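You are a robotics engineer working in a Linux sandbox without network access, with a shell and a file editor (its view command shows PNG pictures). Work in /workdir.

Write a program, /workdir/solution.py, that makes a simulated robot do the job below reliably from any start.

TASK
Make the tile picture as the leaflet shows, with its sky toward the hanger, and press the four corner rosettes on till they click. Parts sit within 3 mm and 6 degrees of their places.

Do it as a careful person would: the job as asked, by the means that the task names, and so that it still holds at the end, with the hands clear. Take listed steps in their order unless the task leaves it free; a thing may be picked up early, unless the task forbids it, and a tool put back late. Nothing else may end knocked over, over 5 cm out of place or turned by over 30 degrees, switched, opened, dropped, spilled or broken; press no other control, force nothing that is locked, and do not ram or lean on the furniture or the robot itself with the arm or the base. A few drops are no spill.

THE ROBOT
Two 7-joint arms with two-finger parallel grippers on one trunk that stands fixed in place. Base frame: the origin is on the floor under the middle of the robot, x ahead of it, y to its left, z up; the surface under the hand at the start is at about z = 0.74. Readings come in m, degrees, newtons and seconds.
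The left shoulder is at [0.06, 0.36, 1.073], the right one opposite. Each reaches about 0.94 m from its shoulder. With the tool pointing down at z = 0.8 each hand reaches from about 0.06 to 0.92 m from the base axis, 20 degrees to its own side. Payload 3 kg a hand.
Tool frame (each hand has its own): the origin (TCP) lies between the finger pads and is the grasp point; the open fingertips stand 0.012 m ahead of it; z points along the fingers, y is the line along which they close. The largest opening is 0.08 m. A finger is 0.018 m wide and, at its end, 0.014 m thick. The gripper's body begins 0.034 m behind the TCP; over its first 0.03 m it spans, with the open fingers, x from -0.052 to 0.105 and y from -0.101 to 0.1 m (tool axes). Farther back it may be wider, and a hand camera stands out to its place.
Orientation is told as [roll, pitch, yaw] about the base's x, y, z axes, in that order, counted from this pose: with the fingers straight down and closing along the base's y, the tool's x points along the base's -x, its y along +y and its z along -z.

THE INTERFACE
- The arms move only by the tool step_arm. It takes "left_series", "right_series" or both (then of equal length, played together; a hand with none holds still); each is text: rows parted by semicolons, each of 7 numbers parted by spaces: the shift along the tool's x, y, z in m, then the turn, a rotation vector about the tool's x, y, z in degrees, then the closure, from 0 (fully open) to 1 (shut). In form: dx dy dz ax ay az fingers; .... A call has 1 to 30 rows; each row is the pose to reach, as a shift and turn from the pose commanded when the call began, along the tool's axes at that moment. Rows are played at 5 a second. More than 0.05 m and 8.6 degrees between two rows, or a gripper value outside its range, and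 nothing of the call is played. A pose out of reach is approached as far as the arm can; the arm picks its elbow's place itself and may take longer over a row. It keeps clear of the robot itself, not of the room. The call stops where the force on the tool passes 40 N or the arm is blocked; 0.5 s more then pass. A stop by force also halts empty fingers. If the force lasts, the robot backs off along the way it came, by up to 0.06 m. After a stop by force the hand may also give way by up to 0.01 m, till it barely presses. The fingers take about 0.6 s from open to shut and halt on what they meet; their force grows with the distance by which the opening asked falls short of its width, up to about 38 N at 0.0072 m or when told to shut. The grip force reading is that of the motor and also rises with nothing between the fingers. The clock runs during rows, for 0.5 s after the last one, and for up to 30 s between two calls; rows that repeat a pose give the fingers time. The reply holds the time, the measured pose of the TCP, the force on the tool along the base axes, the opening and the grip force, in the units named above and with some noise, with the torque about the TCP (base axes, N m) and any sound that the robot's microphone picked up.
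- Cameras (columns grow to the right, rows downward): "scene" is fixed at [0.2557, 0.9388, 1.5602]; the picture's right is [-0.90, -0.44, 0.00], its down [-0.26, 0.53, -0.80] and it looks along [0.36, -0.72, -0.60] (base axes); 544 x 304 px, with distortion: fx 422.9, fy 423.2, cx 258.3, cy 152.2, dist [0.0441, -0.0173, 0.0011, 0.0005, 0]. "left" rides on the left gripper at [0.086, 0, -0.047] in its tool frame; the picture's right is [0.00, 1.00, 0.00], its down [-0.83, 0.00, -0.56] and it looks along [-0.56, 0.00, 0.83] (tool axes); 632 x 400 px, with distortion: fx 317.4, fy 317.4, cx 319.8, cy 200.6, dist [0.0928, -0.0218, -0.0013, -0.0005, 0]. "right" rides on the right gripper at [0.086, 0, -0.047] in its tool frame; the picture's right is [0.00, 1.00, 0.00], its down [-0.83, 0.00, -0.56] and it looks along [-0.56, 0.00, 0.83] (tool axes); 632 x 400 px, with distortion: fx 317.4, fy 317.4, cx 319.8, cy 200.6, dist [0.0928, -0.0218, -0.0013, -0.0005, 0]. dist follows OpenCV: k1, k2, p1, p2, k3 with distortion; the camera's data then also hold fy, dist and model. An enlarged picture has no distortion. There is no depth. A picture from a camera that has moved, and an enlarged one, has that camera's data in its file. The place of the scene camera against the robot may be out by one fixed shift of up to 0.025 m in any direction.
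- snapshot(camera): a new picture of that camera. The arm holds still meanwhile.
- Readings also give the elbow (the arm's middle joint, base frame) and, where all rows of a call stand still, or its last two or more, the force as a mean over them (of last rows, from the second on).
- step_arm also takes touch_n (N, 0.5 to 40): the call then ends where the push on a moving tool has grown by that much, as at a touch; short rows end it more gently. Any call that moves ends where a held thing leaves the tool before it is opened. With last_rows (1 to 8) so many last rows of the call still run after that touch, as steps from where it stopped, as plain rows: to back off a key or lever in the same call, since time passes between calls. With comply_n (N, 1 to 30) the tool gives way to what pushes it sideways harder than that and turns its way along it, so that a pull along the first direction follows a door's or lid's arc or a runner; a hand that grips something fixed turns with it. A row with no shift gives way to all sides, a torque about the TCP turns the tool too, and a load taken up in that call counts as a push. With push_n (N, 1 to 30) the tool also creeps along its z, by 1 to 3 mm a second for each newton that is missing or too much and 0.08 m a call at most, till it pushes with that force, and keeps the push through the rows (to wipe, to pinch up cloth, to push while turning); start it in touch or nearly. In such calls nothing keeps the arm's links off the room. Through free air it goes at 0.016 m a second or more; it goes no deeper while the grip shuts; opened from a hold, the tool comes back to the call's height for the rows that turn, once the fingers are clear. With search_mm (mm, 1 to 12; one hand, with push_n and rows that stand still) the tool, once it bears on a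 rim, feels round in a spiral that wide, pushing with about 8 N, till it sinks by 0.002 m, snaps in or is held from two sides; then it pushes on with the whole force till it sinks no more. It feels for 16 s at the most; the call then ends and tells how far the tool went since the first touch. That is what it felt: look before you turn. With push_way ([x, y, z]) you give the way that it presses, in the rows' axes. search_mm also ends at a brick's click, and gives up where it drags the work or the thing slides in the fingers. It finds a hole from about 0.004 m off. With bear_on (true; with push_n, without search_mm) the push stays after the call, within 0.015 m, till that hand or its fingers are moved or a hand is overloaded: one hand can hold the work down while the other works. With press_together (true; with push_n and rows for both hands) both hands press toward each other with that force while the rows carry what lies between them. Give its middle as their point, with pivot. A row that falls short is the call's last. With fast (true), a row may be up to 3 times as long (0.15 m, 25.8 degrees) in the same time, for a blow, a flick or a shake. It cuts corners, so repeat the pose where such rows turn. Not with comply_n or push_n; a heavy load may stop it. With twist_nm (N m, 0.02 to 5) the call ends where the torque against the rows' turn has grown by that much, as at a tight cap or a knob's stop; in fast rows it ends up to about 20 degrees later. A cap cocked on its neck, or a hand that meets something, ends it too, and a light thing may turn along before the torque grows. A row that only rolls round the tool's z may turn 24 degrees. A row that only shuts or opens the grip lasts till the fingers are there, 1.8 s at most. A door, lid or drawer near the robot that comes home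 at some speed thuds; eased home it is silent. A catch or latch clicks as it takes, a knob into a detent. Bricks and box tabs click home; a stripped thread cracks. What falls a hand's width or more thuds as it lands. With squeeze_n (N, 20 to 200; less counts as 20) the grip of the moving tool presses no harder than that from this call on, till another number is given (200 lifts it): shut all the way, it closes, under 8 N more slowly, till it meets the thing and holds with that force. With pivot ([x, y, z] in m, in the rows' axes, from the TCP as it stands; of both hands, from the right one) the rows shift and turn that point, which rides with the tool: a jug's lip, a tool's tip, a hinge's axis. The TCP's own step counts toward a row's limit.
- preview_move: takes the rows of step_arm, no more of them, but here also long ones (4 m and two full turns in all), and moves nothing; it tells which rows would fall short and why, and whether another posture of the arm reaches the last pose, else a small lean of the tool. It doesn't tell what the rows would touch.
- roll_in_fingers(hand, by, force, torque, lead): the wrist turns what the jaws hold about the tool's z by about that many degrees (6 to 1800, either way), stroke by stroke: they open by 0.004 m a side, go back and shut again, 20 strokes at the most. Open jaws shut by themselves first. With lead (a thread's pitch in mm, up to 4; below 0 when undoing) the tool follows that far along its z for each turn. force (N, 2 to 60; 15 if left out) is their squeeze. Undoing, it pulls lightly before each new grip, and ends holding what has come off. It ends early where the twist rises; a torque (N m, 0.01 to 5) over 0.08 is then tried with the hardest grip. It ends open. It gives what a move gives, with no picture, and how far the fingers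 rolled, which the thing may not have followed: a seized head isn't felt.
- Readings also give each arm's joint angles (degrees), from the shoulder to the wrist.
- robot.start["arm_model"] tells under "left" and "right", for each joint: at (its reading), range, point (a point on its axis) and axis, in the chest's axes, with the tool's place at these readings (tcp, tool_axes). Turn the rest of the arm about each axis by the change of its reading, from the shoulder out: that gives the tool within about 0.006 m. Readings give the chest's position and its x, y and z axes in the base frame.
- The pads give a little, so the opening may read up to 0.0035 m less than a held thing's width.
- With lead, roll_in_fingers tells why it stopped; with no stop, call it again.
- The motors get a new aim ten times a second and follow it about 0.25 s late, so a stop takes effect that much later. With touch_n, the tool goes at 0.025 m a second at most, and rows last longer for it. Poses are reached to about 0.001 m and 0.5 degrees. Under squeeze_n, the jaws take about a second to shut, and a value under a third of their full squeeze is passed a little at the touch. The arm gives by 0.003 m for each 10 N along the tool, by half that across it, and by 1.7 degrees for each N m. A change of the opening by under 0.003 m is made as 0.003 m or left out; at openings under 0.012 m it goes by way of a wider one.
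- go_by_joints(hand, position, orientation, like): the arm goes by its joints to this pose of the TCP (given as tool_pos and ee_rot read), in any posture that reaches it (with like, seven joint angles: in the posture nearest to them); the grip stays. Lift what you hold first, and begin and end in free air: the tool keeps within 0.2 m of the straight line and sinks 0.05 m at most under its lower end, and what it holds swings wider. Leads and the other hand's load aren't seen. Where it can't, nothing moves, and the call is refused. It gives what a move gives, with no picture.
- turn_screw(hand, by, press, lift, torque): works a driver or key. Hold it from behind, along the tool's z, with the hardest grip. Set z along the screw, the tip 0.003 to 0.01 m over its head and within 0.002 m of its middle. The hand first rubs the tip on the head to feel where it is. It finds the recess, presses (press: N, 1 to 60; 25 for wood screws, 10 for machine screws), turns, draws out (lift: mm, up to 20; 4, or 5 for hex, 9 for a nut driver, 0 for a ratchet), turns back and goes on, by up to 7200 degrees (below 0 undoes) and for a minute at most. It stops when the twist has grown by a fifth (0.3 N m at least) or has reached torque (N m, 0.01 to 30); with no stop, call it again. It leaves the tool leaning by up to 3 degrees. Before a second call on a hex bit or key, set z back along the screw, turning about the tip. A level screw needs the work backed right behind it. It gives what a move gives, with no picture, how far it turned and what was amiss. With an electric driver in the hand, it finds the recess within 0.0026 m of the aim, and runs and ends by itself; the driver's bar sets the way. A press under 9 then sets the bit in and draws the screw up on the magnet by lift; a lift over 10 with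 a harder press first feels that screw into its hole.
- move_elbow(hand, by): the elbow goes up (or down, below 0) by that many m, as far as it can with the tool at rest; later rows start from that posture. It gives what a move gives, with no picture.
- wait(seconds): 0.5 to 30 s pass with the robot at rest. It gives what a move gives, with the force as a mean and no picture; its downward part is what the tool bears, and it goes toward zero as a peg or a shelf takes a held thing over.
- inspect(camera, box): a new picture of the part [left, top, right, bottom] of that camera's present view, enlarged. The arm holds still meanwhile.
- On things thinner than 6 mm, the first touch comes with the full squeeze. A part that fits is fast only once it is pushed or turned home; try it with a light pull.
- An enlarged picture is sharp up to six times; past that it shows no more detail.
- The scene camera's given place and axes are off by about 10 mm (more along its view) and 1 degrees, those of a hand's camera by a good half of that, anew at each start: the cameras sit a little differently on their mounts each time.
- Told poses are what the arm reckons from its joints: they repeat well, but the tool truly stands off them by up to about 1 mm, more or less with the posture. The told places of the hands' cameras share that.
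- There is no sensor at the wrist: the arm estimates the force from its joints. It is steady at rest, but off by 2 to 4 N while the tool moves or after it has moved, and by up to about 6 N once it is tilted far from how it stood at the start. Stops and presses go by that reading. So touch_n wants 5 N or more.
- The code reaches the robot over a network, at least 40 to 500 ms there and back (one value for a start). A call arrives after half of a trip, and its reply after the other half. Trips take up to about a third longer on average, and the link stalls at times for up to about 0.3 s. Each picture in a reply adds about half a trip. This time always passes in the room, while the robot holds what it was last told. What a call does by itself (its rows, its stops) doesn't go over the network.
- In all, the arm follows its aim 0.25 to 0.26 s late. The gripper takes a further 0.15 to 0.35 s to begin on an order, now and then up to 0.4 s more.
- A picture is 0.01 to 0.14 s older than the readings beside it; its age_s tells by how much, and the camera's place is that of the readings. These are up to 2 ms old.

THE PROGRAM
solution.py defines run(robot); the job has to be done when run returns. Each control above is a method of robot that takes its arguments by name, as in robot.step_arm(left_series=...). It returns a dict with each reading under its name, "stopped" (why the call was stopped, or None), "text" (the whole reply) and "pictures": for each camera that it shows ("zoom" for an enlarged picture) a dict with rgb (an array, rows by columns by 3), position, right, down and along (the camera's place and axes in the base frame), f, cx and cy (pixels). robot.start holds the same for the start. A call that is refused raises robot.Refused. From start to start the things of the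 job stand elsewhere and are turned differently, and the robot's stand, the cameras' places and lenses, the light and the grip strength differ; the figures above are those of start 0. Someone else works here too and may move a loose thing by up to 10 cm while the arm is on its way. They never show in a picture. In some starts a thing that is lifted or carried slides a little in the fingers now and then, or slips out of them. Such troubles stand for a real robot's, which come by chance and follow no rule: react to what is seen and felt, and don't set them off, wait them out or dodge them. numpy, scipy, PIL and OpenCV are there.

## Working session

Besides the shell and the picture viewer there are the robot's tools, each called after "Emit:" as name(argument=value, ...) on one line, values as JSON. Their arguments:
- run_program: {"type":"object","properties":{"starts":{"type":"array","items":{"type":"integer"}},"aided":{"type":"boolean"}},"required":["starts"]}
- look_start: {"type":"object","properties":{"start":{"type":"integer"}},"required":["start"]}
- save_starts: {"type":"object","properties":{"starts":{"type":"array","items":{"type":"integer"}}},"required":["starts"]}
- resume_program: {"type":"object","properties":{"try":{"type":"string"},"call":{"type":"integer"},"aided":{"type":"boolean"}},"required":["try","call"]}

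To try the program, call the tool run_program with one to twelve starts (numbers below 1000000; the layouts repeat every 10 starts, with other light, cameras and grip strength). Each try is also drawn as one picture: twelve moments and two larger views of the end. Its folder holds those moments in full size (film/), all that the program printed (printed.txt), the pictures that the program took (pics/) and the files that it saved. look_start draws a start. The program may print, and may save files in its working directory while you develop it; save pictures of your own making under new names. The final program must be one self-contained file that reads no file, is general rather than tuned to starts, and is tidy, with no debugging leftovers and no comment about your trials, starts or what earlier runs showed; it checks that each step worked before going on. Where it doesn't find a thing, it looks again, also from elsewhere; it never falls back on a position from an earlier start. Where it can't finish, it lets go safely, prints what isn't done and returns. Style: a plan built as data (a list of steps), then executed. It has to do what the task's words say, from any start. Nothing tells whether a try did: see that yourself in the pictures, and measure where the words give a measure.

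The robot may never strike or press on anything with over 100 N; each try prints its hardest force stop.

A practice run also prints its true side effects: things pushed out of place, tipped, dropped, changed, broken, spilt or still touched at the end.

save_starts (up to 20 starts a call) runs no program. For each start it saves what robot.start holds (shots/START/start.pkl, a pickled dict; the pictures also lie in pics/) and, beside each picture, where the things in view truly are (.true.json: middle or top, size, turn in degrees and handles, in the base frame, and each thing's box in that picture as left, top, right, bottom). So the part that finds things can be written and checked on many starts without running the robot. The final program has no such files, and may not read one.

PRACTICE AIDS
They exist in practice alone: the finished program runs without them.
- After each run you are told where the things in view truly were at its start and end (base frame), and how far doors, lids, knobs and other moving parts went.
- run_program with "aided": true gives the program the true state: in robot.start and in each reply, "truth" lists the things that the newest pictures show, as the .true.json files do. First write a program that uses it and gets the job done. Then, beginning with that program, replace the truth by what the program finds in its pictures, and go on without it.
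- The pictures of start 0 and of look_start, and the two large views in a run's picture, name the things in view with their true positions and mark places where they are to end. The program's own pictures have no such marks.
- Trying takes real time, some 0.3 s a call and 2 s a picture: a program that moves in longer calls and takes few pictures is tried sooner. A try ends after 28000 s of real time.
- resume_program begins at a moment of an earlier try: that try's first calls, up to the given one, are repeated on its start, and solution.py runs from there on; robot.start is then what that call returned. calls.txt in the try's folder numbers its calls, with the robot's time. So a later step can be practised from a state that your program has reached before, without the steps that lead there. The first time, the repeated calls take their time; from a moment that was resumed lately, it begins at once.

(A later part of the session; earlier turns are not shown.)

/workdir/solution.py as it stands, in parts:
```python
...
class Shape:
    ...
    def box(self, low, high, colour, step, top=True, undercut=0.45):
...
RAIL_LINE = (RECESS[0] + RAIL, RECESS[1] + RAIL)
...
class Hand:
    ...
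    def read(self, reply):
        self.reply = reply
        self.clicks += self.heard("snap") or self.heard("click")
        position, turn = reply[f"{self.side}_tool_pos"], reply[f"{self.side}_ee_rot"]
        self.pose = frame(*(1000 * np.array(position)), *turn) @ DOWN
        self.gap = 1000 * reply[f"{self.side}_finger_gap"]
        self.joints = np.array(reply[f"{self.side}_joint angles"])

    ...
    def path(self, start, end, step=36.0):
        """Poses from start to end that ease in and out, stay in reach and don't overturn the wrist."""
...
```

```bash
cd /workdir; md5sum solution.py; wc -l solution.py; cd dev; cat ends.py; python3 ends.py 29; ls /workdir
```

```text
0b7cc92819a525a7bd8c139feb95ad4e  solution.py
2280 solution.py
import sys,glob,os,cv2,numpy as np
run=int(sys.argv[1]); ims=[]
for d in sorted(glob.glob(f'/workdir/runs/{run:03d}_start*'),key=lambda d:int(d.split('start')[-1])):
    f=sorted(glob.glob(d+'/pics/*.png'),key=lambda x:int(os.path.basename(x).split('_')[0]))[-1]
    im=cv2.imread(f)[20:330,120:520].copy(); cv2.putText(im,d.split('start')[-1],(5,25),0,0.8,(255,255,255),2); ims.append(im)
while len(ims)%4: ims.append(ims[0]*0)
cv2.imwrite('m.png',np.vstack([np.hstack(ims[i:i+4]) for i in range(0,len(ims),4)]))
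__pycache__
dev
pics
runs
shots
solution.py
start0
```

View /workdir/dev/m.png

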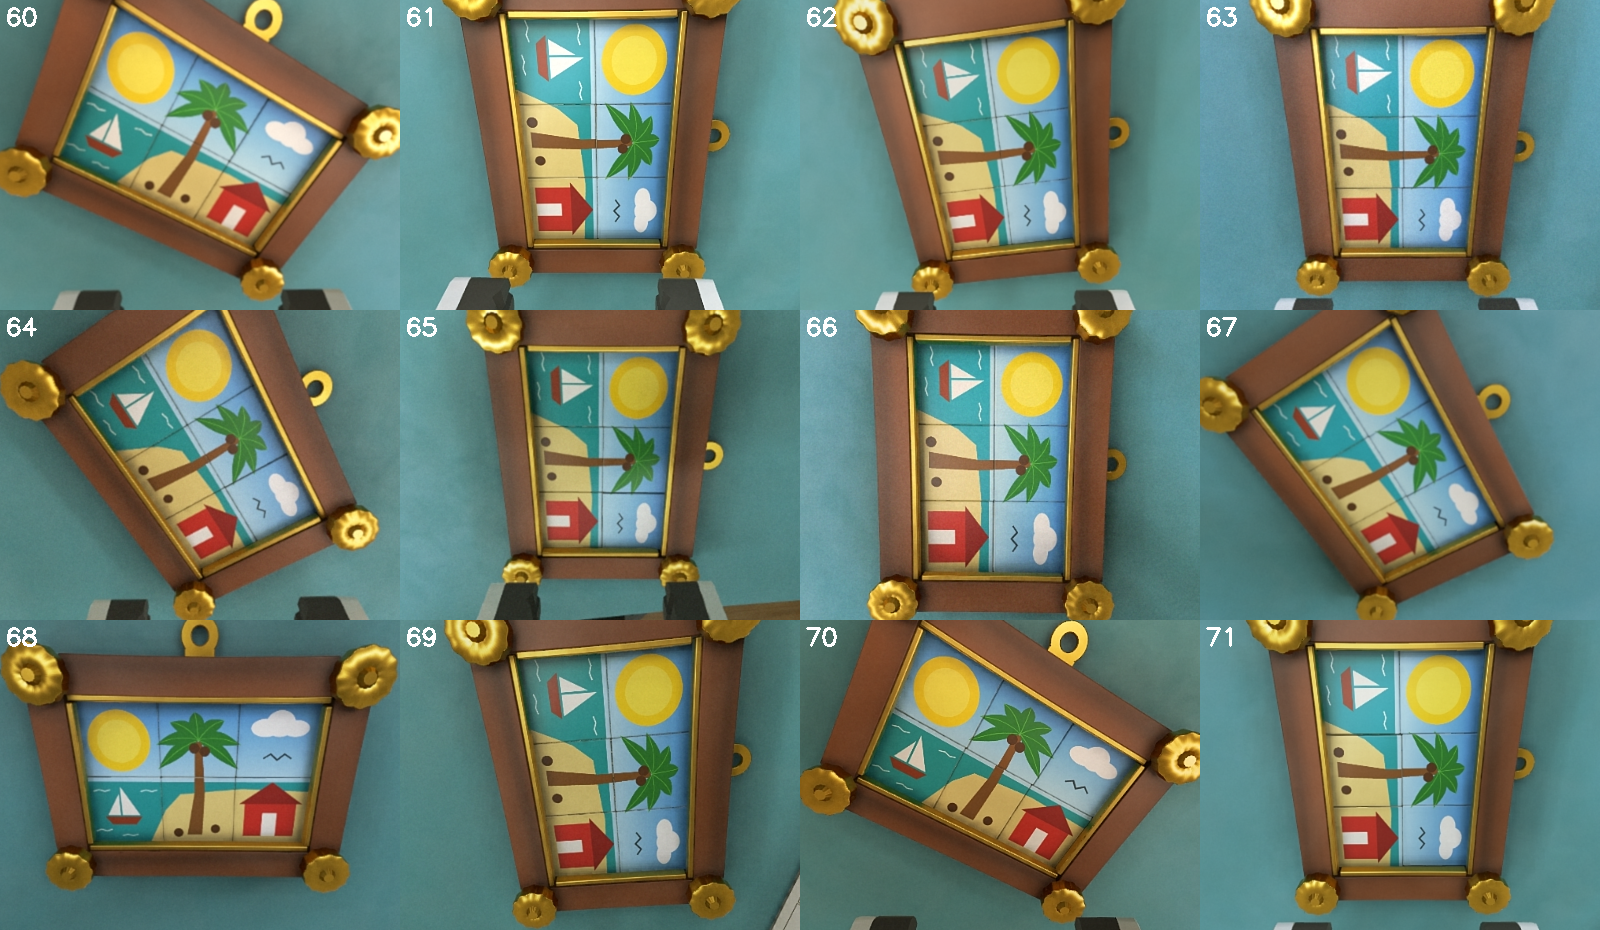

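```bash
cd /workdir/runs; ls -d 029_*; ls 029_start61 029_start61/film; tail -n 15 029_start61/printed.txt; for d in 029_start*; do echo "$d: $(tail -n 1 $d/printed.txt | cut -c1-200)"; done
```

```text
029_start60
029_start61
029_start62
029_start63
029_start64
029_start65
029_start66
029_start67
029_start68
029_start69
029_start70
029_start71
029_start61:
calls.txt
film
film.png
pics
printed.txt
solution.py

029_start61/film:
00_0s.png
01_54s.png
02_92s.png
03_130s.png
04_172s.png
05_224s.png
06_297s.png
07_370s.png
08_463s.png
09_570s.png
10_753s.png
11_884s.png
Setback: the sun tile is not where it was.
The picture is made and its rosettes are pressed on.
029_start60: The picture is made and its rosettes are pressed on.
029_start61: The picture is made and its rosettes are pressed on.
029_start62: The picture is made and its rosettes are pressed on.
029_start63: The picture is made and its rosettes are pressed on.
029_start64: The picture is made and its rosettes are pressed on.
029_start65: The picture is made and its rosettes are pressed on.
029_start66: The picture is made and its rosettes are pressed on.
029_start67: The picture is made and its rosettes are pressed on.
029_start68: The picture is made and its rosettes are pressed on.
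029_start69: The picture is made and its rosettes are pressed on.
029_start70: The picture is made and its rosettes are pressed on.
029_start71: The picture is made and its rosettes are pressed on.
```

```bash
cd /workdir/runs; head -n 5 029_start61/calls.txt | cut -c1-300; for d in 029_start*; do echo "$d calls=$(wc -l < $d/calls.txt) click=$(grep -ciE 'click|snap(s|ped)? ' $d/calls.txt) thud=$(grep -ci thud $d/calls.txt) same=$(md5sum < $d/solution.py | cut -c1-8)"; done; grep -iE 'click|snap(s|ped)? ' 029_start61/calls.txt | cut -c1-300 | head; grep -nE "open\(|imwrite|pickle|truth|np\.load|np\.save" /workdir/solution.py; grep -n -iE "click|snap\b|snapped" /workdir/solution.py | head -30
```

```text
1 3.5 s step_arm
2 6.2 s step_arm
3 6.4 s snapshot
4 9.5 s step_arm
5 9.7 s snapshot
029_start60 calls=328 click=0 thud=0 same=0b7cc928
029_start61 calls=372 click=0 thud=0 same=0b7cc928
029_start62 calls=467 click=0 thud=0 same=0b7cc928
029_start63 calls=393 click=0 thud=0 same=0b7cc928
029_start64 calls=409 click=0 thud=0 same=0b7cc928
029_start65 calls=324 click=0 thud=0 same=0b7cc928
029_start66 calls=361 click=0 thud=0 same=0b7cc928
029_start67 calls=421 click=0 thud=0 same=0b7cc928
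029_start68 calls=346 click=0 thud=0 same=0b7cc928
029_start69 calls=409 click=0 thud=0 same=0b7cc928
029_start70 calls=408 click=0 thud=0 same=0b7cc928
029_start71 calls=394 click=0 thud=0 same=0b7cc928
1:"""Assemble the framed tile picture in the leaflet's order and click the four rosettes on.
818:        self.clicks = 0         # how many it has heard
828:        self.clicks += self.heard("snap") or self.heard("click")
1265:# clicks: it is a push fit, and can be turned on its pin afterwards.
1266:Step = namedtuple("Step", "name shape place enter end slide_at play turn clicks")
1279:                             clicks=False))
1284:                         slide_at=10.5, play=((-2, -2), (2, 2)), turn=2, clicks=False))
1290:                         clicks=True))
1735:CLICK_FORCE = 30.0
1744:        self.clicked, self.tries = set(), Counter()
1751:                or step.clicks and step.name not in self.clicked]
1909:        uncovered = [step for step in self.plan if step.name in world.seated and not step.clicks
2104:            tool, clicks = self.hover(hand, step), hand.clicks
2112:        if step.clicks:
2113:            hand.push_down(CLICK_FORCE, 14)
2114:            if hand.clicks > clicks:
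2115:                self.clicked.add(step.name)
2117:        hand.release(hand.width + PAD_GIVE + RELEASE_ROOM * (3 if step.clicks else 1))
2139:            home = 2 if step.clicks else 0.5
2154:        hand.closure, clicks = 1.0, hand.clicks
2156:        hand.move(raised(tool, -12), 1, touch_n=CLICK_FORCE + 4)
2159:        if hand.clicks > clicks or self.tries[step.name] >= 3:
2160:            self.clicked.add(step.name)
2196:            search_edges([part], [view], world.things, spread(5, 5, 0, 0, 0, 7 if step.clicks else 5))
2218:        world.lost += [world.seated.pop(step.name) for step in steps if step.name not in self.clicked]
2251:        if step.name in self.clicked:
```

View /workdir/runs/029_start61/film.png

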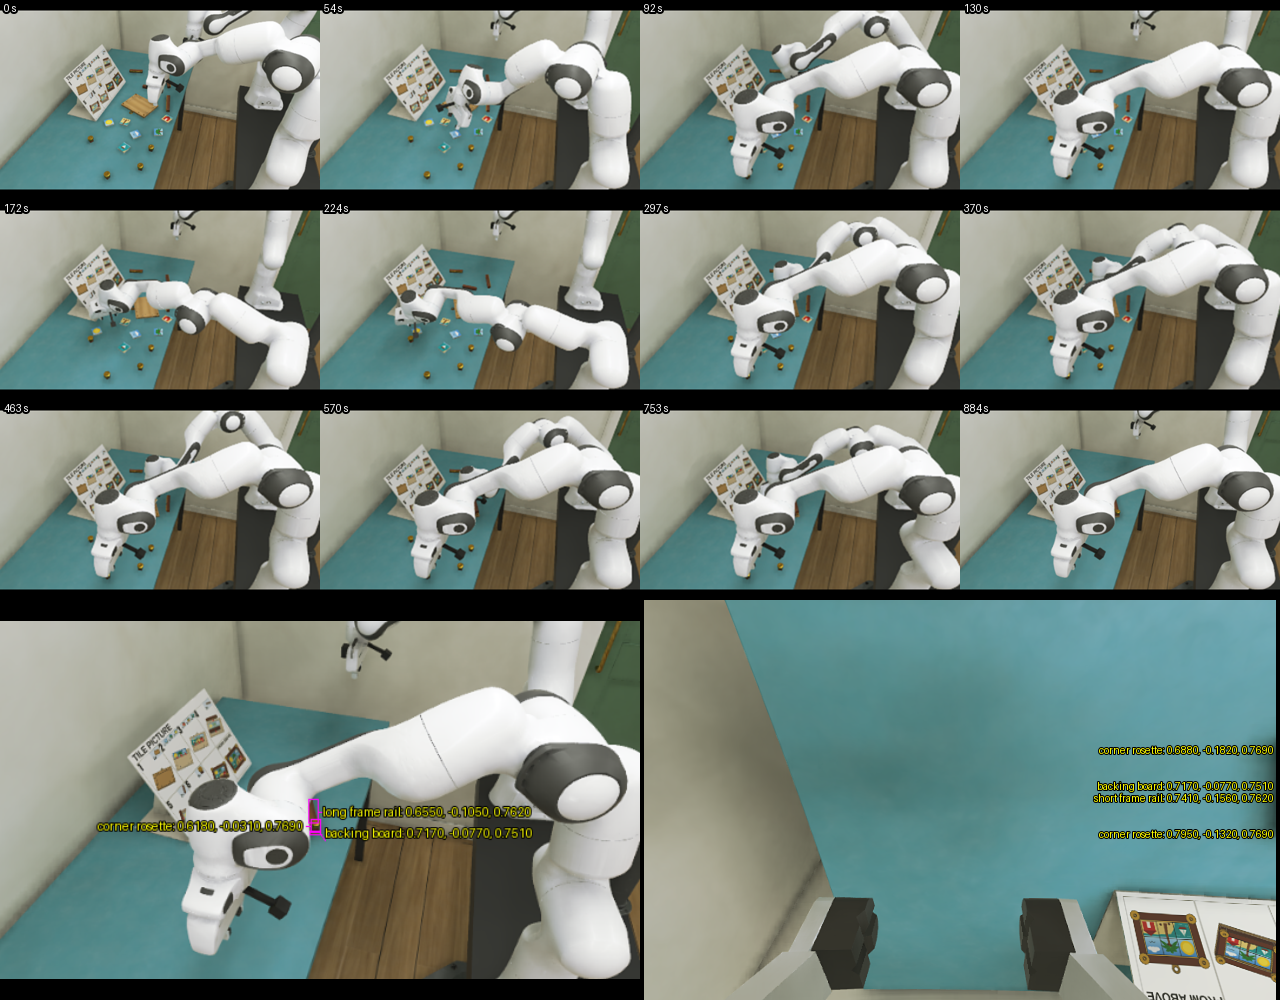

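```bash
cd /workdir; sed -n 1735,1790p solution.py; echo ......; sed -n 2095,2280p solution.py
```

```text
CLICK_FORCE = 30.0
AIMS = [0.65 * k ** 0.5 * np.array([np.cos(2.4 * k), np.sin(2.4 * k)]) for k in range(9)]  # a spiral


class Job:
    def __init__(self, robot, plan):
        self.robot, self.plan = robot, plan
        self.hands = [Hand(robot, "right"), Hand(robot, "left")]
        self.world = World()
        self.clicked, self.tries = set(), Counter()
        self.aims = {step.name: itertools.cycle(AIMS) for step in plan}
        self.calibrated = self.up_to_date = False

    @property
    def steps_left(self):
        return [step for step in self.plan if step.name not in self.world.seated
                or step.clicks and step.name not in self.clicked]

    @property
    def holder(self):
        return next((hand for hand in self.hands if hand.held), None)

    # ------------------------------------------------------------ getting about

    def go(self, hand, pose):
        """Take the hand to a pose over the top of everything, with the other hand out of the way."""
        for other in self.hands:
            if other is not hand and distance(other.pose, other.rest) > 30:
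                self.travel(other, other.rest)
        self.travel(hand, pose)

    def travel(self, hand, pose):
        stopped = hand.play(self.route(hand, pose))
        if stopped == "out of reach" and distance(hand.pose, pose) > 3:
            hand.move(raised(hand.aim, max(0.0, self.world.table + 180 - hand.pose[2, 3])))
            hand.unwind()
            stopped = hand.play(self.route(hand, pose))
        if stopped and norm(hand.pose[:3, 3] - pose[:3, 3]) > 3:
            raise Trouble(f"the {hand.side} hand did not get through: {stopped}")

    def route(self, hand, pose):
        points = hand_points(0, max(hand.gap, FULL_OPENING * (1 - hand.closure)))
        if hand.held:
            points = np.vstack([points, apply(hand.hold, hand.held.shape.edges[::2, :3])])
        obstacles = self.world.obstacles(hand.held)
        start, end = hand.aim, pose
        if not close_to(start, end, 12, 9):
            lifts = [(self.world.lift(apply(at, points), obstacles, 10) + CLEARANCE, at[2, 3])
                     for at in [start] + hand.path(start, end, 18)]
            if max(lift for lift, _ in lifts) > 0:
                level = max(lift + z for lift, z in lifts)
                start, end = (raised(p, max(0.0, level - p[2, 3])) for p in (start, end))
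        poses = []
        for a, b in ((hand.aim, start), (start, end), (end, pose)):
            if not np.allclose(a, b, atol=1e-3):
                poses += hand.path(a, b)
......
                return None
            if not world.confirm(world.assembly, [view]):
                raise Trouble("the board is not where it was")
        return None

    def seat(self, hand, step):
        """Put the held part in its place and let go. False if it does not go in as it is held."""
        world, part = self.world, hand.held
        for _ in range(4):
            tool, clicks = self.hover(hand, step), hand.clicks
            if tool is None:
                return False
            if self.lower(hand, step, beside(world, tool, next(self.aims[step.name]))):
                break
            hand.move(raised(hand.aim, tool[2, 3] + 27 - hand.aim[2, 3]))
        else:
            return False
        if step.clicks:
            hand.push_down(CLICK_FORCE, 14)
            if hand.clicks > clicks:
                self.clicked.add(step.name)
            hand.push_down(5, 4)
        hand.release(hand.width + PAD_GIVE + RELEASE_ROOM * (3 if step.clicks else 1))
        part.pose = tool @ hand.hold
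        world.seat(step.name, part)
        hand.move(raised(hand.aim, 30), 15)
        return True

    def lower(self, hand, step, tool):
        """Take the held part down to where it can be let go or pressed on. False if it is blocked."""
        world = self.world
        fall = fall_height(world, step, tool, hand.width + PAD_GIVE, world.obstacles(hand.held))
        entry, end = beside(world, tool, step.enter), beside(world, tool, step.end)
        slide_at = max(step.slide_at, fall)

        def down_to(height):
            return hand.pose[2, 3] < tool[2, 3] + height + 2

        hand.move(raised(entry, 14 if is_tile(step.shape) else 22))
        hand.move(raised(entry, slide_at), 2, touch_n=9)
        if not down_to(slide_at):
            return False
        hand.move(raised(end, slide_at), 2)
        if not is_tile(step.shape):
            home = 2 if step.clicks else 0.5
            hand.push_down(8, 9)
            if not down_to(home):
                hand.feel_down()
            return down_to(home)
        if not fall:
            hand.move(raised(end, -0.3), 2, touch_n=9)
        return fall > 0 or down_to(-0.3)

    def press_again(self, step):
        """Press a rosette with the tips of the shut fingers. One that stays silent is home already."""
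        knob = self.world.board.pose @ step.place
        options = [(hand, knob @ grasp_at(0, 0, KNOB_TOP, yaw))
                   for hand in self.hands for yaw in range(0, 360, 45)]
        hand, tool = min(options, key=lambda o: strain(*o) + 1000 * (not o[0].can_reach(o[1], FULL_REACH)))
        hand.closure, clicks = 1.0, hand.clicks
        self.go(hand, raised(tool, 14))
        hand.move(raised(tool, -12), 1, touch_n=CLICK_FORCE + 4)
        hand.move(raised(tool, 30))
        self.tries[step.name] += 1
        if hand.clicks > clicks or self.tries[step.name] >= 3:
            self.clicked.add(step.name)

    def square_up(self, step):
        """Turn a rosette on its pin, until it is square with the frame."""
        world, part = self.world, self.world.seated[step.name]
        for _ in range(2):
            turn = off_place(world.board, step, part)[1]
            picks = possible_picks(world, self.hands, part, seating_grasps(part.shape))
            if abs(turn) < 2.5 or not picks:
                return
            hand = self.take(part, lambda: picks[0])
            hand.held, part.pose = None, part.pose @ frame(yaw=-turn)
            hand.move(part.pose @ inv(hand.hold))
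            hand.release(picks[0].opening)
            hand.move(raised(hand.aim, 30), 15)
            self.review([step])

    def push_home(self, step, tile):
        """Push a tile that lies near its place into it. False if there is no way to."""
        world, pushed = self.world, False
        for _ in range(2 if self.tries[step.name] < 3 else 0):
            push = possible_push(world, self.hands, step, tile)
            if push:
                self.push(tile, push)
                pushed = True
        if pushed:
            self.tries[step.name] += 1
            world.seat(step.name, tile)
        return pushed

    def sits(self, step, view):
        """Fit a seated part to the view; True if it is in its place."""
        world, part = self.world, self.world.seated[step.name]
        start, fits = part.pose, []
        for pose in [start, *cocked(part)]:
            part.pose = pose
            search_edges([part], [view], world.things, spread(5, 5, 0, 0, 0, 7 if step.clicks else 5))
            support, _ = fit_edges([part], [view], world.things, spread(4, 4, 1, 1, 1, 6))
            fits.append((support - 0.06 * (pose is not start), part.pose))
        support, part.pose = max(fits, key=lambda fit: fit[0])
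        if support < 0.45 or not in_place(world.board, step, part):
            part.pose = start
            return False
        on_board = inv(world.board.pose) @ part.pose
        part.pose = world.board.pose @ frame(*on_board[:2, 3], step.place[2, 3], yaw=heading(on_board))
        return True

    def review(self, steps):
        """Look whether these steps' parts are in place; those that are not have to be looked for."""
        world = self.world
        hand = min(self.hands, key=lambda h: distance(h.pose, world.board.pose))
        if hand.held or distance(hand.pose, world.board.pose) > 150:
            hand = self.nearest_hand(world.board.pose[:3, 3])
        for turn in (0, 90, 90):
            view = self.look_at_board(hand, turn)
            steps = [step for step in steps if not self.sits(step, view)]
            if not steps:
                return
        world.lost += [world.seated.pop(step.name) for step in steps if step.name not in self.clicked]
        raise Trouble(f"the {steps[0].name} does not sit right")

    # ------------------------------------------------------------ all of it

    def deal_with_strays(self, step):
        """Leave or push a fallen part in the step's place, or clear the strays away. True if seated."""
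        world = self.world
        for part in sorted(world.strays, key=lambda t: -t.middle[2]):
            if step.name not in world.seated:
                if in_place(world.board, step, part):
                    world.seat(step.name, part)
                    return True
                if self.push_home(step, part):
                    return True
            if part.shape is not step.shape or len(world.strays) > 1:
                self.move_part(part)
        return False

    def advance(self, step):
        world = self.world
        if self.holder and self.holder.held.shape is not step.shape:
            self.set_down(self.holder)
        if self.holder or not self.deal_with_strays(step):
            if not self.holder:
                self.bring_board_near()
            if step.name in world.seated:
                self.press_again(step)
            elif not self.seat(self.holder or self.fetch(step), step):
                self.set_down(self.holder)
                raise Trouble(f"the {step.name} has to be taken anew")
        tiles = [s for s in self.plan if is_tile(s.shape) and s.name in world.seated]
        self.review(tiles if is_tile(step.shape) else [step])
        if step.name in self.clicked:
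            self.square_up(step)

    def attempt(self, action, *arguments):
        try:
            action(*arguments)
        except (Trouble, self.robot.Refused, np.linalg.LinAlgError, QhullError) as trouble:
            print(f"Setback: {trouble}.")
            self.up_to_date = False

    def execute(self):
        attempts = Counter()
        while self.steps_left and attempts[self.steps_left[0].name] < ATTEMPTS_A_STEP:
            attempts[self.steps_left[0].name] += 1
            if not self.calibrated:
                self.attempt(self.get_bearings)
            if self.calibrated and not self.up_to_date:
                self.attempt(self.survey)
            if self.up_to_date:
                self.attempt(self.advance, self.steps_left[0])
        for hand in self.hands:
            if hand.held:
                self.attempt(self.set_down, hand)
            self.attempt(self.travel, hand, hand.rest)
        left = ", ".join(step.name for step in self.steps_left)
        print(f"Not done: {left}." if left else "The picture is made and its rosettes are pressed on.")


def run(robot):
    Job(robot, build_plan()).execute()
```

```bash
cd /workdir/runs; for d in 029_start*; do echo "== $d"; cat $d/printed.txt; done; ls /workdir/dev; cat /workdir/dev/build.sh
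```

```text
== 029_start60
The picture is made and its rosettes are pressed on.
== 029_start61
Setback: the sun tile is not where it was.
The picture is made and its rosettes are pressed on.
== 029_start62
Setback: the short rail left the fingers.
Setback: the fingers did not get hold of the short rail.
Setback: the short rail is set down, and has to be looked at.
Setback: the short rail is set down, and has to be looked at.
The picture is made and its rosettes are pressed on.
== 029_start63
Setback: the trunk tile is not where it was.
The picture is made and its rosettes are pressed on.
== 029_start64
Setback: the palm tile is not where it was.
Setback: the hut tile left the fingers.
The picture is made and its rosettes are pressed on.
== 029_start65
The picture is made and its rosettes are pressed on.
== 029_start66
The picture is made and its rosettes are pressed on.
== 029_start67
Setback: the fingers did not get hold of the palm tile.
The picture is made and its rosettes are pressed on.
== 029_start68
Setback: the long rail is not where it was.
The picture is made and its rosettes are pressed on.
== 029_start69
Setback: the cloud tile is not where it was.
Setback: the trunk tile left the fingers.
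Setback: the short rail left the fingers.
The picture is made and its rosettes are pressed on.
== 029_start70
Setback: the sun tile does not sit right.
Setback: the fingers did not get hold of the hut tile.
The picture is made and its rosettes are pressed on.
== 029_start71
Setback: the hut tile left the fingers.
The picture is made and its rosettes are pressed on.
_all.py
art.py
art_boat.npy
art_cloud.npy
art_hut.npy
art_palm.npy
art_sun.npy
art_trunk.npy
bad0.pkl
bad3.pkl
base.py
boardgeo.py
build.sh
c1.pkl
c2.pkl
cal0.pkl
collect.py
collect2.py
crop.py
d1.pkl
d2.pkl
dig.py
drops.py
e1.py
e2.py
e3.py
e4.py
e5.py
e6.py
e7.py
e8.py
ed.py
ends.py
far.py
far2.py
leaf.png
leaftop.png
lib.py
look.py
m.png
m1.txt
m2.txt
mkresume.py
mock.py
mont.py
o0.txt
o1.txt
parts.png
pz.py
r_board.py
r_par.py
r_tile.py
refine.py
rs.py
sheet.py
sheet0.png
sheet1.png
sheet2.png
show.py
src
src_v1
src_v2
src_v3
src_v4
src_v5
src_v6
src_v7
src_v8
stress.py
t1.py
t_cap.py
t_det.py
t_drop.py
t_fall.py
t_hole.py
t_lay.py
t_one.py
t_pal.py
t_r2.py
t_r3.py
t_rake.py
t_rand.py
t_sc.py
t_ways.py
tail.py
truth.py
vis.py
#!/bin/bash
cd /workdir/dev; cat src/*.py > ../solution.py; [ "$1" = final ] || cat tail.py >> ../solution.py; python3 -m py_compile ../solution.py && wc -l ../solution.py
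```

```bash
cd /workdir; sed -n 1258,1312p solution.py; grep -n -A12 "^def in_place\|^def off_place" solution.py; python3 - <<'E'
import numpy as np,glob,json,os
for f in sorted(glob.glob('/workdir/dev/art_*.npy')):
    a=np.load(f);print(f,a.shape,a.dtype,a.min(),a.max())
d='/workdir/runs/029_start61/pics'
f=sorted(glob.glob(d+'/*.json'),key=lambda x:int(os.path.basename(x).split('_')[0]))[-1]
print(f,open(f).read()[:900])
E
grep -nE "^(TILE|KNOB|RAIL|BOARD|ROSETTE|PIN)[A-Z_, ]* = " solution.py
```

```text
        return (0.03 * max(0.0, misfit - slack) + 0.03 * (tilt(part.pose) > 40) + 0.3 * steep
                + 0.1 * sum(close_to(part.pose, pose, 5, 15) for pose, _ in self.failed))
# ---------------------------------------------------------------- the plan

# place: in the board's frame. The part goes down at the offset enter, clear of its neighbours. At
# the height slide_at it moves to the offset end, which pushes it against them, and goes on down.
# play, turn: the least and the most that it may then be off its place, and how far it may be turned.
# clicks: it is a push fit, and can be turned on its pin afterwards.
Step = namedtuple("Step", "name shape place enter end slide_at play turn clicks")
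PICTURE = (("sun", "palm", "cloud"), ("boat", "trunk", "hut"))    # the leaflet's rows, hanger up


def build_plan():
    plan = []
    for row, names in enumerate(PICTURE):
        for column, name in enumerate(names):
            place = frame((2 * column + 1) * TILE - RECESS[0], RECESS[1] - (2 * row + 1) * TILE, FLOOR)
            plan.append(Step(f"{name} tile", TILES[name], place,
                             enter=((2, 5, 4)[column], (-2, -5)[row]),
                             end=((2, -1, -1)[column], (-2, 1)[row]), slide_at=4.5,
                             play=((-1.1, (-4, -2.5)[row]), ((4, 4, 3)[column], 1.1)), turn=4.5,
                             clicks=False))
    for name, shape, x, y in (("top", LONG_RAIL, 0, 1), ("bottom", LONG_RAIL, 0, -1),
                              ("left", SHORT_RAIL, -1, 0), ("right", SHORT_RAIL, 1, 0)):
        place = frame(x * RAIL_LINE[0], y * RAIL_LINE[1], RIM, yaw=np.degrees(np.arctan2(-x, y)))
        plan.append(Step(f"{name} rail", shape, place, enter=(2 * x, 2 * y), end=(0.3 * x, 0.3 * y),
                         slide_at=10.5, play=((-2, -2), (2, 2)), turn=2, clicks=False))
    for name, x, y in (("top left", -1, 1), ("top right", 1, 1),
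                       ("bottom left", -1, -1), ("bottom right", 1, -1)):
        place = frame(x * RAIL_LINE[0], y * RAIL_LINE[1], RIM)
        plan.append(Step(f"{name} rosette", ROSETTE, place, enter=(2.5 * x, 2.5 * y),
                         end=(-0.7 * x, -0.7 * y), slide_at=12.5, play=((-2, -2), (2, 2)), turn=12,
                         clicks=True))
    return plan


def off_place(board, step, part):
    """How far the part is from the step's place, as a shift along the board's axes and a turn."""
    on_board = inv(board.pose) @ part.pose
    turn = wrap(heading(on_board) - heading(step.place), step.shape.symmetry)
    return on_board[:3, 3] - step.place[:3, 3], turn, tilt(on_board)


def in_place(board, step, part):
    shift, turn, lean = off_place(board, step, part)
    low, high = step.play
    return (part.shape is step.shape and (low <= shift[:2]).all() and (shift[:2] <= high).all()
            and abs(shift[2]) <= 2 and abs(turn) <= step.turn and lean <= 3)


def cocked(rail):
    """The poses of a seated rail if one of its holes had missed the dowel."""
    for x in rail.shape.holes:
        end = frame(-np.sign(x) * rail.shape.corners[:, 0].max())
        slope = np.degrees(np.arctan(DOWEL_HEIGHT / (end[0, 3] - x)))
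1294:def off_place(board, step, part):
1295-    """How far the part is from the step's place, as a shift along the board's axes and a turn."""
1296-    on_board = inv(board.pose) @ part.pose
1297-    turn = wrap(heading(on_board) - heading(step.place), step.shape.symmetry)
1298-    return on_board[:3, 3] - step.place[:3, 3], turn, tilt(on_board)
1299-
1300-
1301:def in_place(board, step, part):
1302-    shift, turn, lean = off_place(board, step, part)
1303-    low, high = step.play
1304-    return (part.shape is step.shape and (low <= shift[:2]).all() and (shift[:2] <= high).all()
1305-            and abs(shift[2]) <= 2 and abs(turn) <= step.turn and lean <= 3)
1306-
1307-
1308-def cocked(rail):
1309-    """The poses of a seated rail if one of its holes had missed the dowel."""
1310-    for x in rail.shape.holes:
1311-        end = frame(-np.sign(x) * rail.shape.corners[:, 0].max())
1312-        slope = np.degrees(np.arctan(DOWEL_HEIGHT / (end[0, 3] - x)))
1313-        yield rail.pose @ end @ frame(pitch=slope) @ inv(end)
/workdir/dev/art_boat.npy (400, 400, 3) uint8 35 235
/workdir/dev/art_cloud.npy (400, 400, 3) uint8 48 237
/workdir/dev/art_hut.npy (400, 400, 3) uint8 37 255
/workdir/dev/art_palm.npy (400, 400, 3) uint8 33 237
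/workdir/dev/art_sun.npy (400, 400, 3) uint8 34 250
/workdir/dev/art_trunk.npy (400, 400, 3) uint8 33 238
/workdir/runs/029_start61/pics/415_right.json {"position": [0.6815, -0.0275, 0.9585], "right": [0.9107, 0.4129, 0.0004], "down": [0.3816, -0.8419, 0.3816], "along": [0.1578, -0.3473, -0.9244], "f": 317.4, "cx": 319.8, "cy": 200.6, "fy": 317.4, "dist": [0.0928, -0.0218, -0.0013, -0.0005, 0], "model": "radial", "age_s": 0.11}
210:TILE, TILE_HEIGHT = 24.0, 10.0            # half side, thickness
212:RAIL, RAIL_HEIGHT, LIP = 10.0, 18.1, 3.1  # half width, height, overhang of the gold lip
213:RAIL_LINE = (RECESS[0] + RAIL, RECESS[1] + RAIL)
328:BOARD, ROSETTE = board_shape(), rosette_shape()
329:TILES = {name: tile_shape(name) for name in ART}
```

```bash
cd /workdir/dev; sed -n 208,216p ../solution.py; cat > measure.py <<'E'
import sys,glob,os,json,cv2,numpy as np
sys.path.insert(0,'/workdir'); import solution as S
PX=4.0
NAMES=[("sun","palm","cloud"),("boat","trunk","hut")]
def rectify(f,z,centre,half=130):
    c=json.load(open(f[:-4]+'.json')); im=cv2.imread(f)[...,::-1]
    R=np.array([c['right'],c['down'],c['along']]); p=np.array(c['position'])*1000
    if centre is None:
        r=R.T@np.array([0,-0.08,1.]); centre=(p+r*(z-p[2])/r[2])[:2]
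    g=(np.arange(int(2*half*PX))+.5)/PX-half
    X,Y=np.meshgrid(centre[0]+g,centre[1]-g)
    P=(np.stack([X,Y,X*0+z],-1)-p)@R.T
    x,y=P[...,0]/P[...,2],P[...,1]/P[...,2]; k1,k2,p1,p2,_=c['dist']; r2=x*x+y*y; d=1+k1*r2+k2*r2*r2
    u=c['f']*(x*d+2*p1*x*y+p2*(r2+2*x*x))+c['cx']; v=c['fy']*(y*d+p1*(r2+2*y*y)+2*p2*x*y)+c['cy']
    return cv2.remap(np.ascontiguousarray(im),u.astype('f4'),v.astype('f4'),cv2.INTER_CUBIC),centre
def match(im,art,angles,box=None,px=PX):
    best=(-2,); n=int(38*px)
    for a in angles:
        M=cv2.getRotationMatrix2D((199.5,199.5),a,48*px/400); M[:,2]+=(n-1)/2-199.5
        t=cv2.warpAffine(art,M,(n,n)); m=cv2.warpAffine(np.pad(np.ones((320,320),'u1'),40),M,(n,n))
        x0,y0=(0,0) if box is None else (max(0,int(box[0]-n/2-6*px)),max(0,int(box[1]-n/2-6*px)))
        sub=im if box is None else im[y0:y0+n+int(12*px),x0:x0+n+int(12*px)]
        r=np.nan_to_num(cv2.matchTemplate(sub,t,cv2.TM_CCOEFF_NORMED,mask=m),nan=-1,posinf=-1,neginf=-1)
        _,s,_,l=cv2.minMaxLoc(r)
        if s>best[0]: best=(s,np.array([x0+l[0]+n/2,y0+l[1]+n/2]),a)
    return best
arts={n:cv2.GaussianBlur(np.load(f'art_{n}.npy'),(0,0),2) for r in NAMES for n in r}
out=[]
for d in sorted(glob.glob('/workdir/runs/029_start*')):
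    f=sorted(glob.glob(d+'/pics/*.png'),key=lambda x:int(os.path.basename(x).split('_')[0]))[-1]
    im,centre=rectify(f,761,None)
    small=cv2.resize(im,None,fx=.25,fy=.25,interpolation=cv2.INTER_AREA)
    bgr=max((match(small,cv2.GaussianBlur(arts['palm'],(0,0),3)[...,::k].copy(),range(0,360,4),px=1.0)+(k,) for k in (1,-1)),key=lambda b:b[0])
    k=bgr[3]; a0=bgr[2]; c0=bgr[1]*4; t=np.radians(a0); ex=np.array([np.cos(t),-np.sin(t)]); ey=np.array([np.sin(t),np.cos(t)])
    pts,nom,ang,sc=[],[],[],[]
    for r,row in enumerate(NAMES):
        for c,n in enumerate(row):
            s,p,a=match(im,arts[n][...,::k].copy(),a0+np.arange(-10,10.1,.5),c0+PX*48*((c-1)*ex+r*ey))
            pts.append(complex(p[0],-p[1])/PX); nom.append(complex((c-1)*48,24-48*r)); ang.append(a); sc.append(s)
    pts,nom=np.array(pts),np.array(nom); m=pts.mean(); q=np.vdot(nom,pts-m)/np.vdot(nom,nom)
    res=abs((pts-m)/q-nom); turn=(np.array(ang)-np.degrees(np.angle(q))+180)%360-180
    print(d[-2:],'match %.2f scale %.3f off-grid max %.1f mm, turn max %.1f deg'%(min(sc),abs(q),res.max(),abs(turn).max()))
    top,_=rectify(f,771,centre)
    M=cv2.getRotationMatrix2D((m.real*PX,-m.imag*PX),-np.degrees(np.angle(q)),.5/abs(q)); M[:,2]+=np.array([215-m.real*PX,175+m.imag*PX])
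    v=cv2.warpAffine(top,M,(430,350))[...,::-1].copy()
    for x in(-1,1):
        for y in(-1,1): cv2.circle(v,(int(215+x*S.RAIL_LINE[0]*2),int(175+y*S.RAIL_LINE[1]*2)),32,(255,0,255),1)
    w,h=np.array(S.RAIL_LINE)*2+20; cv2.rectangle(v,(int(215-w),int(175-h)),(int(215+w),int(175+h)),(255,0,255),1)
    cv2.putText(v,d[-2:],(100,25),0,.8,(255,255,255),2); out.append(v)
cv2.imwrite('m.png',np.vstack([np.hstack(out[i:i+4]) for i in range(0,12,4)]))
E
python3 measure.py
```

```text
TILE, TILE_HEIGHT = 24.0, 10.0            # half side, thickness
RECESS, RIM, FLOOR = (73.15, 48.9), 12.7, 10.7
RAIL, RAIL_HEIGHT, LIP = 10.0, 18.1, 3.1  # half width, height, overhang of the gold lip
RAIL_LINE = (RECESS[0] + RAIL, RECESS[1] + RAIL)
DOWEL = (43.9, 29.35)                     # from the middle of a long and of a short side
PEG_RADIUS, HOLE, DOWEL_HEIGHT, PIN_HEIGHT = 3.0, 3.6, 7.7, 10.0
FOOT, FOOT_HEIGHT, HEAD, HEAD_TOP, KNOB_TOP = 9.4, 18.7, 14.0, 27.6, 31.7
60 match 0.81 scale 1.029 off-grid max 0.5 mm, turn max 0.8 deg
61 match 0.87 scale 0.995 off-grid max 0.6 mm, turn max 2.5 deg
62 match 0.88 scale 0.977 off-grid max 0.6 mm, turn max 8.7 deg
63 match 0.89 scale 0.993 off-grid max 0.7 mm, turn max 5.0 deg
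64 match 0.87 scale 1.000 off-grid max 0.5 mm, turn max 6.5 deg
65 match 0.72 scale 0.915 off-grid max 0.6 mm, turn max 1.9 deg
66 match 0.80 scale 1.026 off-grid max 0.9 mm, turn max 5.4 deg
67 match 0.79 scale 0.993 off-grid max 0.5 mm, turn max 10.5 deg
68 match 0.82 scale 1.021 off-grid max 0.5 mm, turn max 8.5 deg
69 match 0.77 scale 1.040 off-grid max 0.7 mm, turn max 7.6 deg
70 match 0.82 scale 1.026 off-grid max 0.9 mm, turn max 2.2 deg
71 match 0.85 scale 1.007 off-grid max 0.5 mm, turn max 1.4 deg
```

```bash
cd /workdir/dev; python3 - <<'E'
s=open('measure.py').read()
s=s.replace("    top,_=rectify","    print('    turns (sun palm cloud boat trunk hut)',turn.round(1))\n    Z=cv2.getRotationMatrix2D((m.real*PX,-m.imag*PX),-np.degrees(np.angle(q)),1/abs(q)); Z[:,2]+=np.array([330-m.real*PX,230+m.imag*PX]); suns.append(cv2.warpAffine(im,Z,(330,330))[...,::-1].copy()); cv2.putText(suns[-1],d[-2:],(5,25),0,.8,(255,255,255),2)\n    top,_=rectify")
s=s.replace("out=[]","out=[];suns=[]")+"cv2.imwrite('suns.png',np.vstack([np.hstack(suns[i:i+4]) for i in range(0,12,4)]))\n"
open('measure.py','w').write(s)
E
python3 measure.py
```

```text
60 match 0.81 scale 1.029 off-grid max 0.5 mm, turn max 0.8 deg
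    turns (sun palm cloud boat trunk hut) [ 0.3  0.3  0.3  0.8  0.3 -0.7]
61 match 0.87 scale 0.995 off-grid max 0.6 mm, turn max 2.5 deg
    turns (sun palm cloud boat trunk hut) [ 2.5 -0.5  0.5  0.5  0.  -0.5]
62 match 0.88 scale 0.977 off-grid max 0.6 mm, turn max 8.7 deg
    turns (sun palm cloud boat trunk hut) [ 8.7  0.2  0.2  0.7 -0.3 -0.3]
63 match 0.89 scale 0.993 off-grid max 0.7 mm, turn max 5.0 deg
    turns (sun palm cloud boat trunk hut) [ 5.  -0.   0.5  0.5 -0.  -0. ]
64 match 0.87 scale 1.000 off-grid max 0.5 mm, turn max 6.5 deg
    turns (sun palm cloud boat trunk hut) [ 6.5  0.   1.   1.   0.  -0.5]
65 match 0.72 scale 0.915 off-grid max 0.6 mm, turn max 1.9 deg
    turns (sun palm cloud boat trunk hut) [ 1.9 -0.1 -0.6 -1.1 -0.6 -1.1]
66 match 0.80 scale 1.026 off-grid max 0.9 mm, turn max 5.4 deg
    turns (sun palm cloud boat trunk hut) [ 5.4 -0.1  0.9  0.4 -0.6 -0.6]
67 match 0.79 scale 0.993 off-grid max 0.5 mm, turn max 10.5 deg
    turns (sun palm cloud boat trunk hut) [10.5  0.   0.   0.5 -0.5 -0.5]
68 match 0.82 scale 1.021 off-grid max 0.5 mm, turn max 8.5 deg
    turns (sun palm cloud boat trunk hut) [ 8.5 -0.5 -0.   0.5 -0.   0.5]
69 match 0.77 scale 1.040 off-grid max 0.7 mm, turn max 7.6 deg
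    turns (sun palm cloud boat trunk hut) [-7.6 -0.1  0.9  1.9 -0.1  0.4]
70 match 0.82 scale 1.026 off-grid max 0.9 mm, turn max 2.2 deg
    turns (sun palm cloud boat trunk hut) [-1.8  0.2  1.2  2.2  0.2  0.7]
71 match 0.85 scale 1.007 off-grid max 0.5 mm, turn max 1.4 deg
    turns (sun palm cloud boat trunk hut) [-0.4 -0.9 -0.4  0.1 -0.9 -1.4]
```

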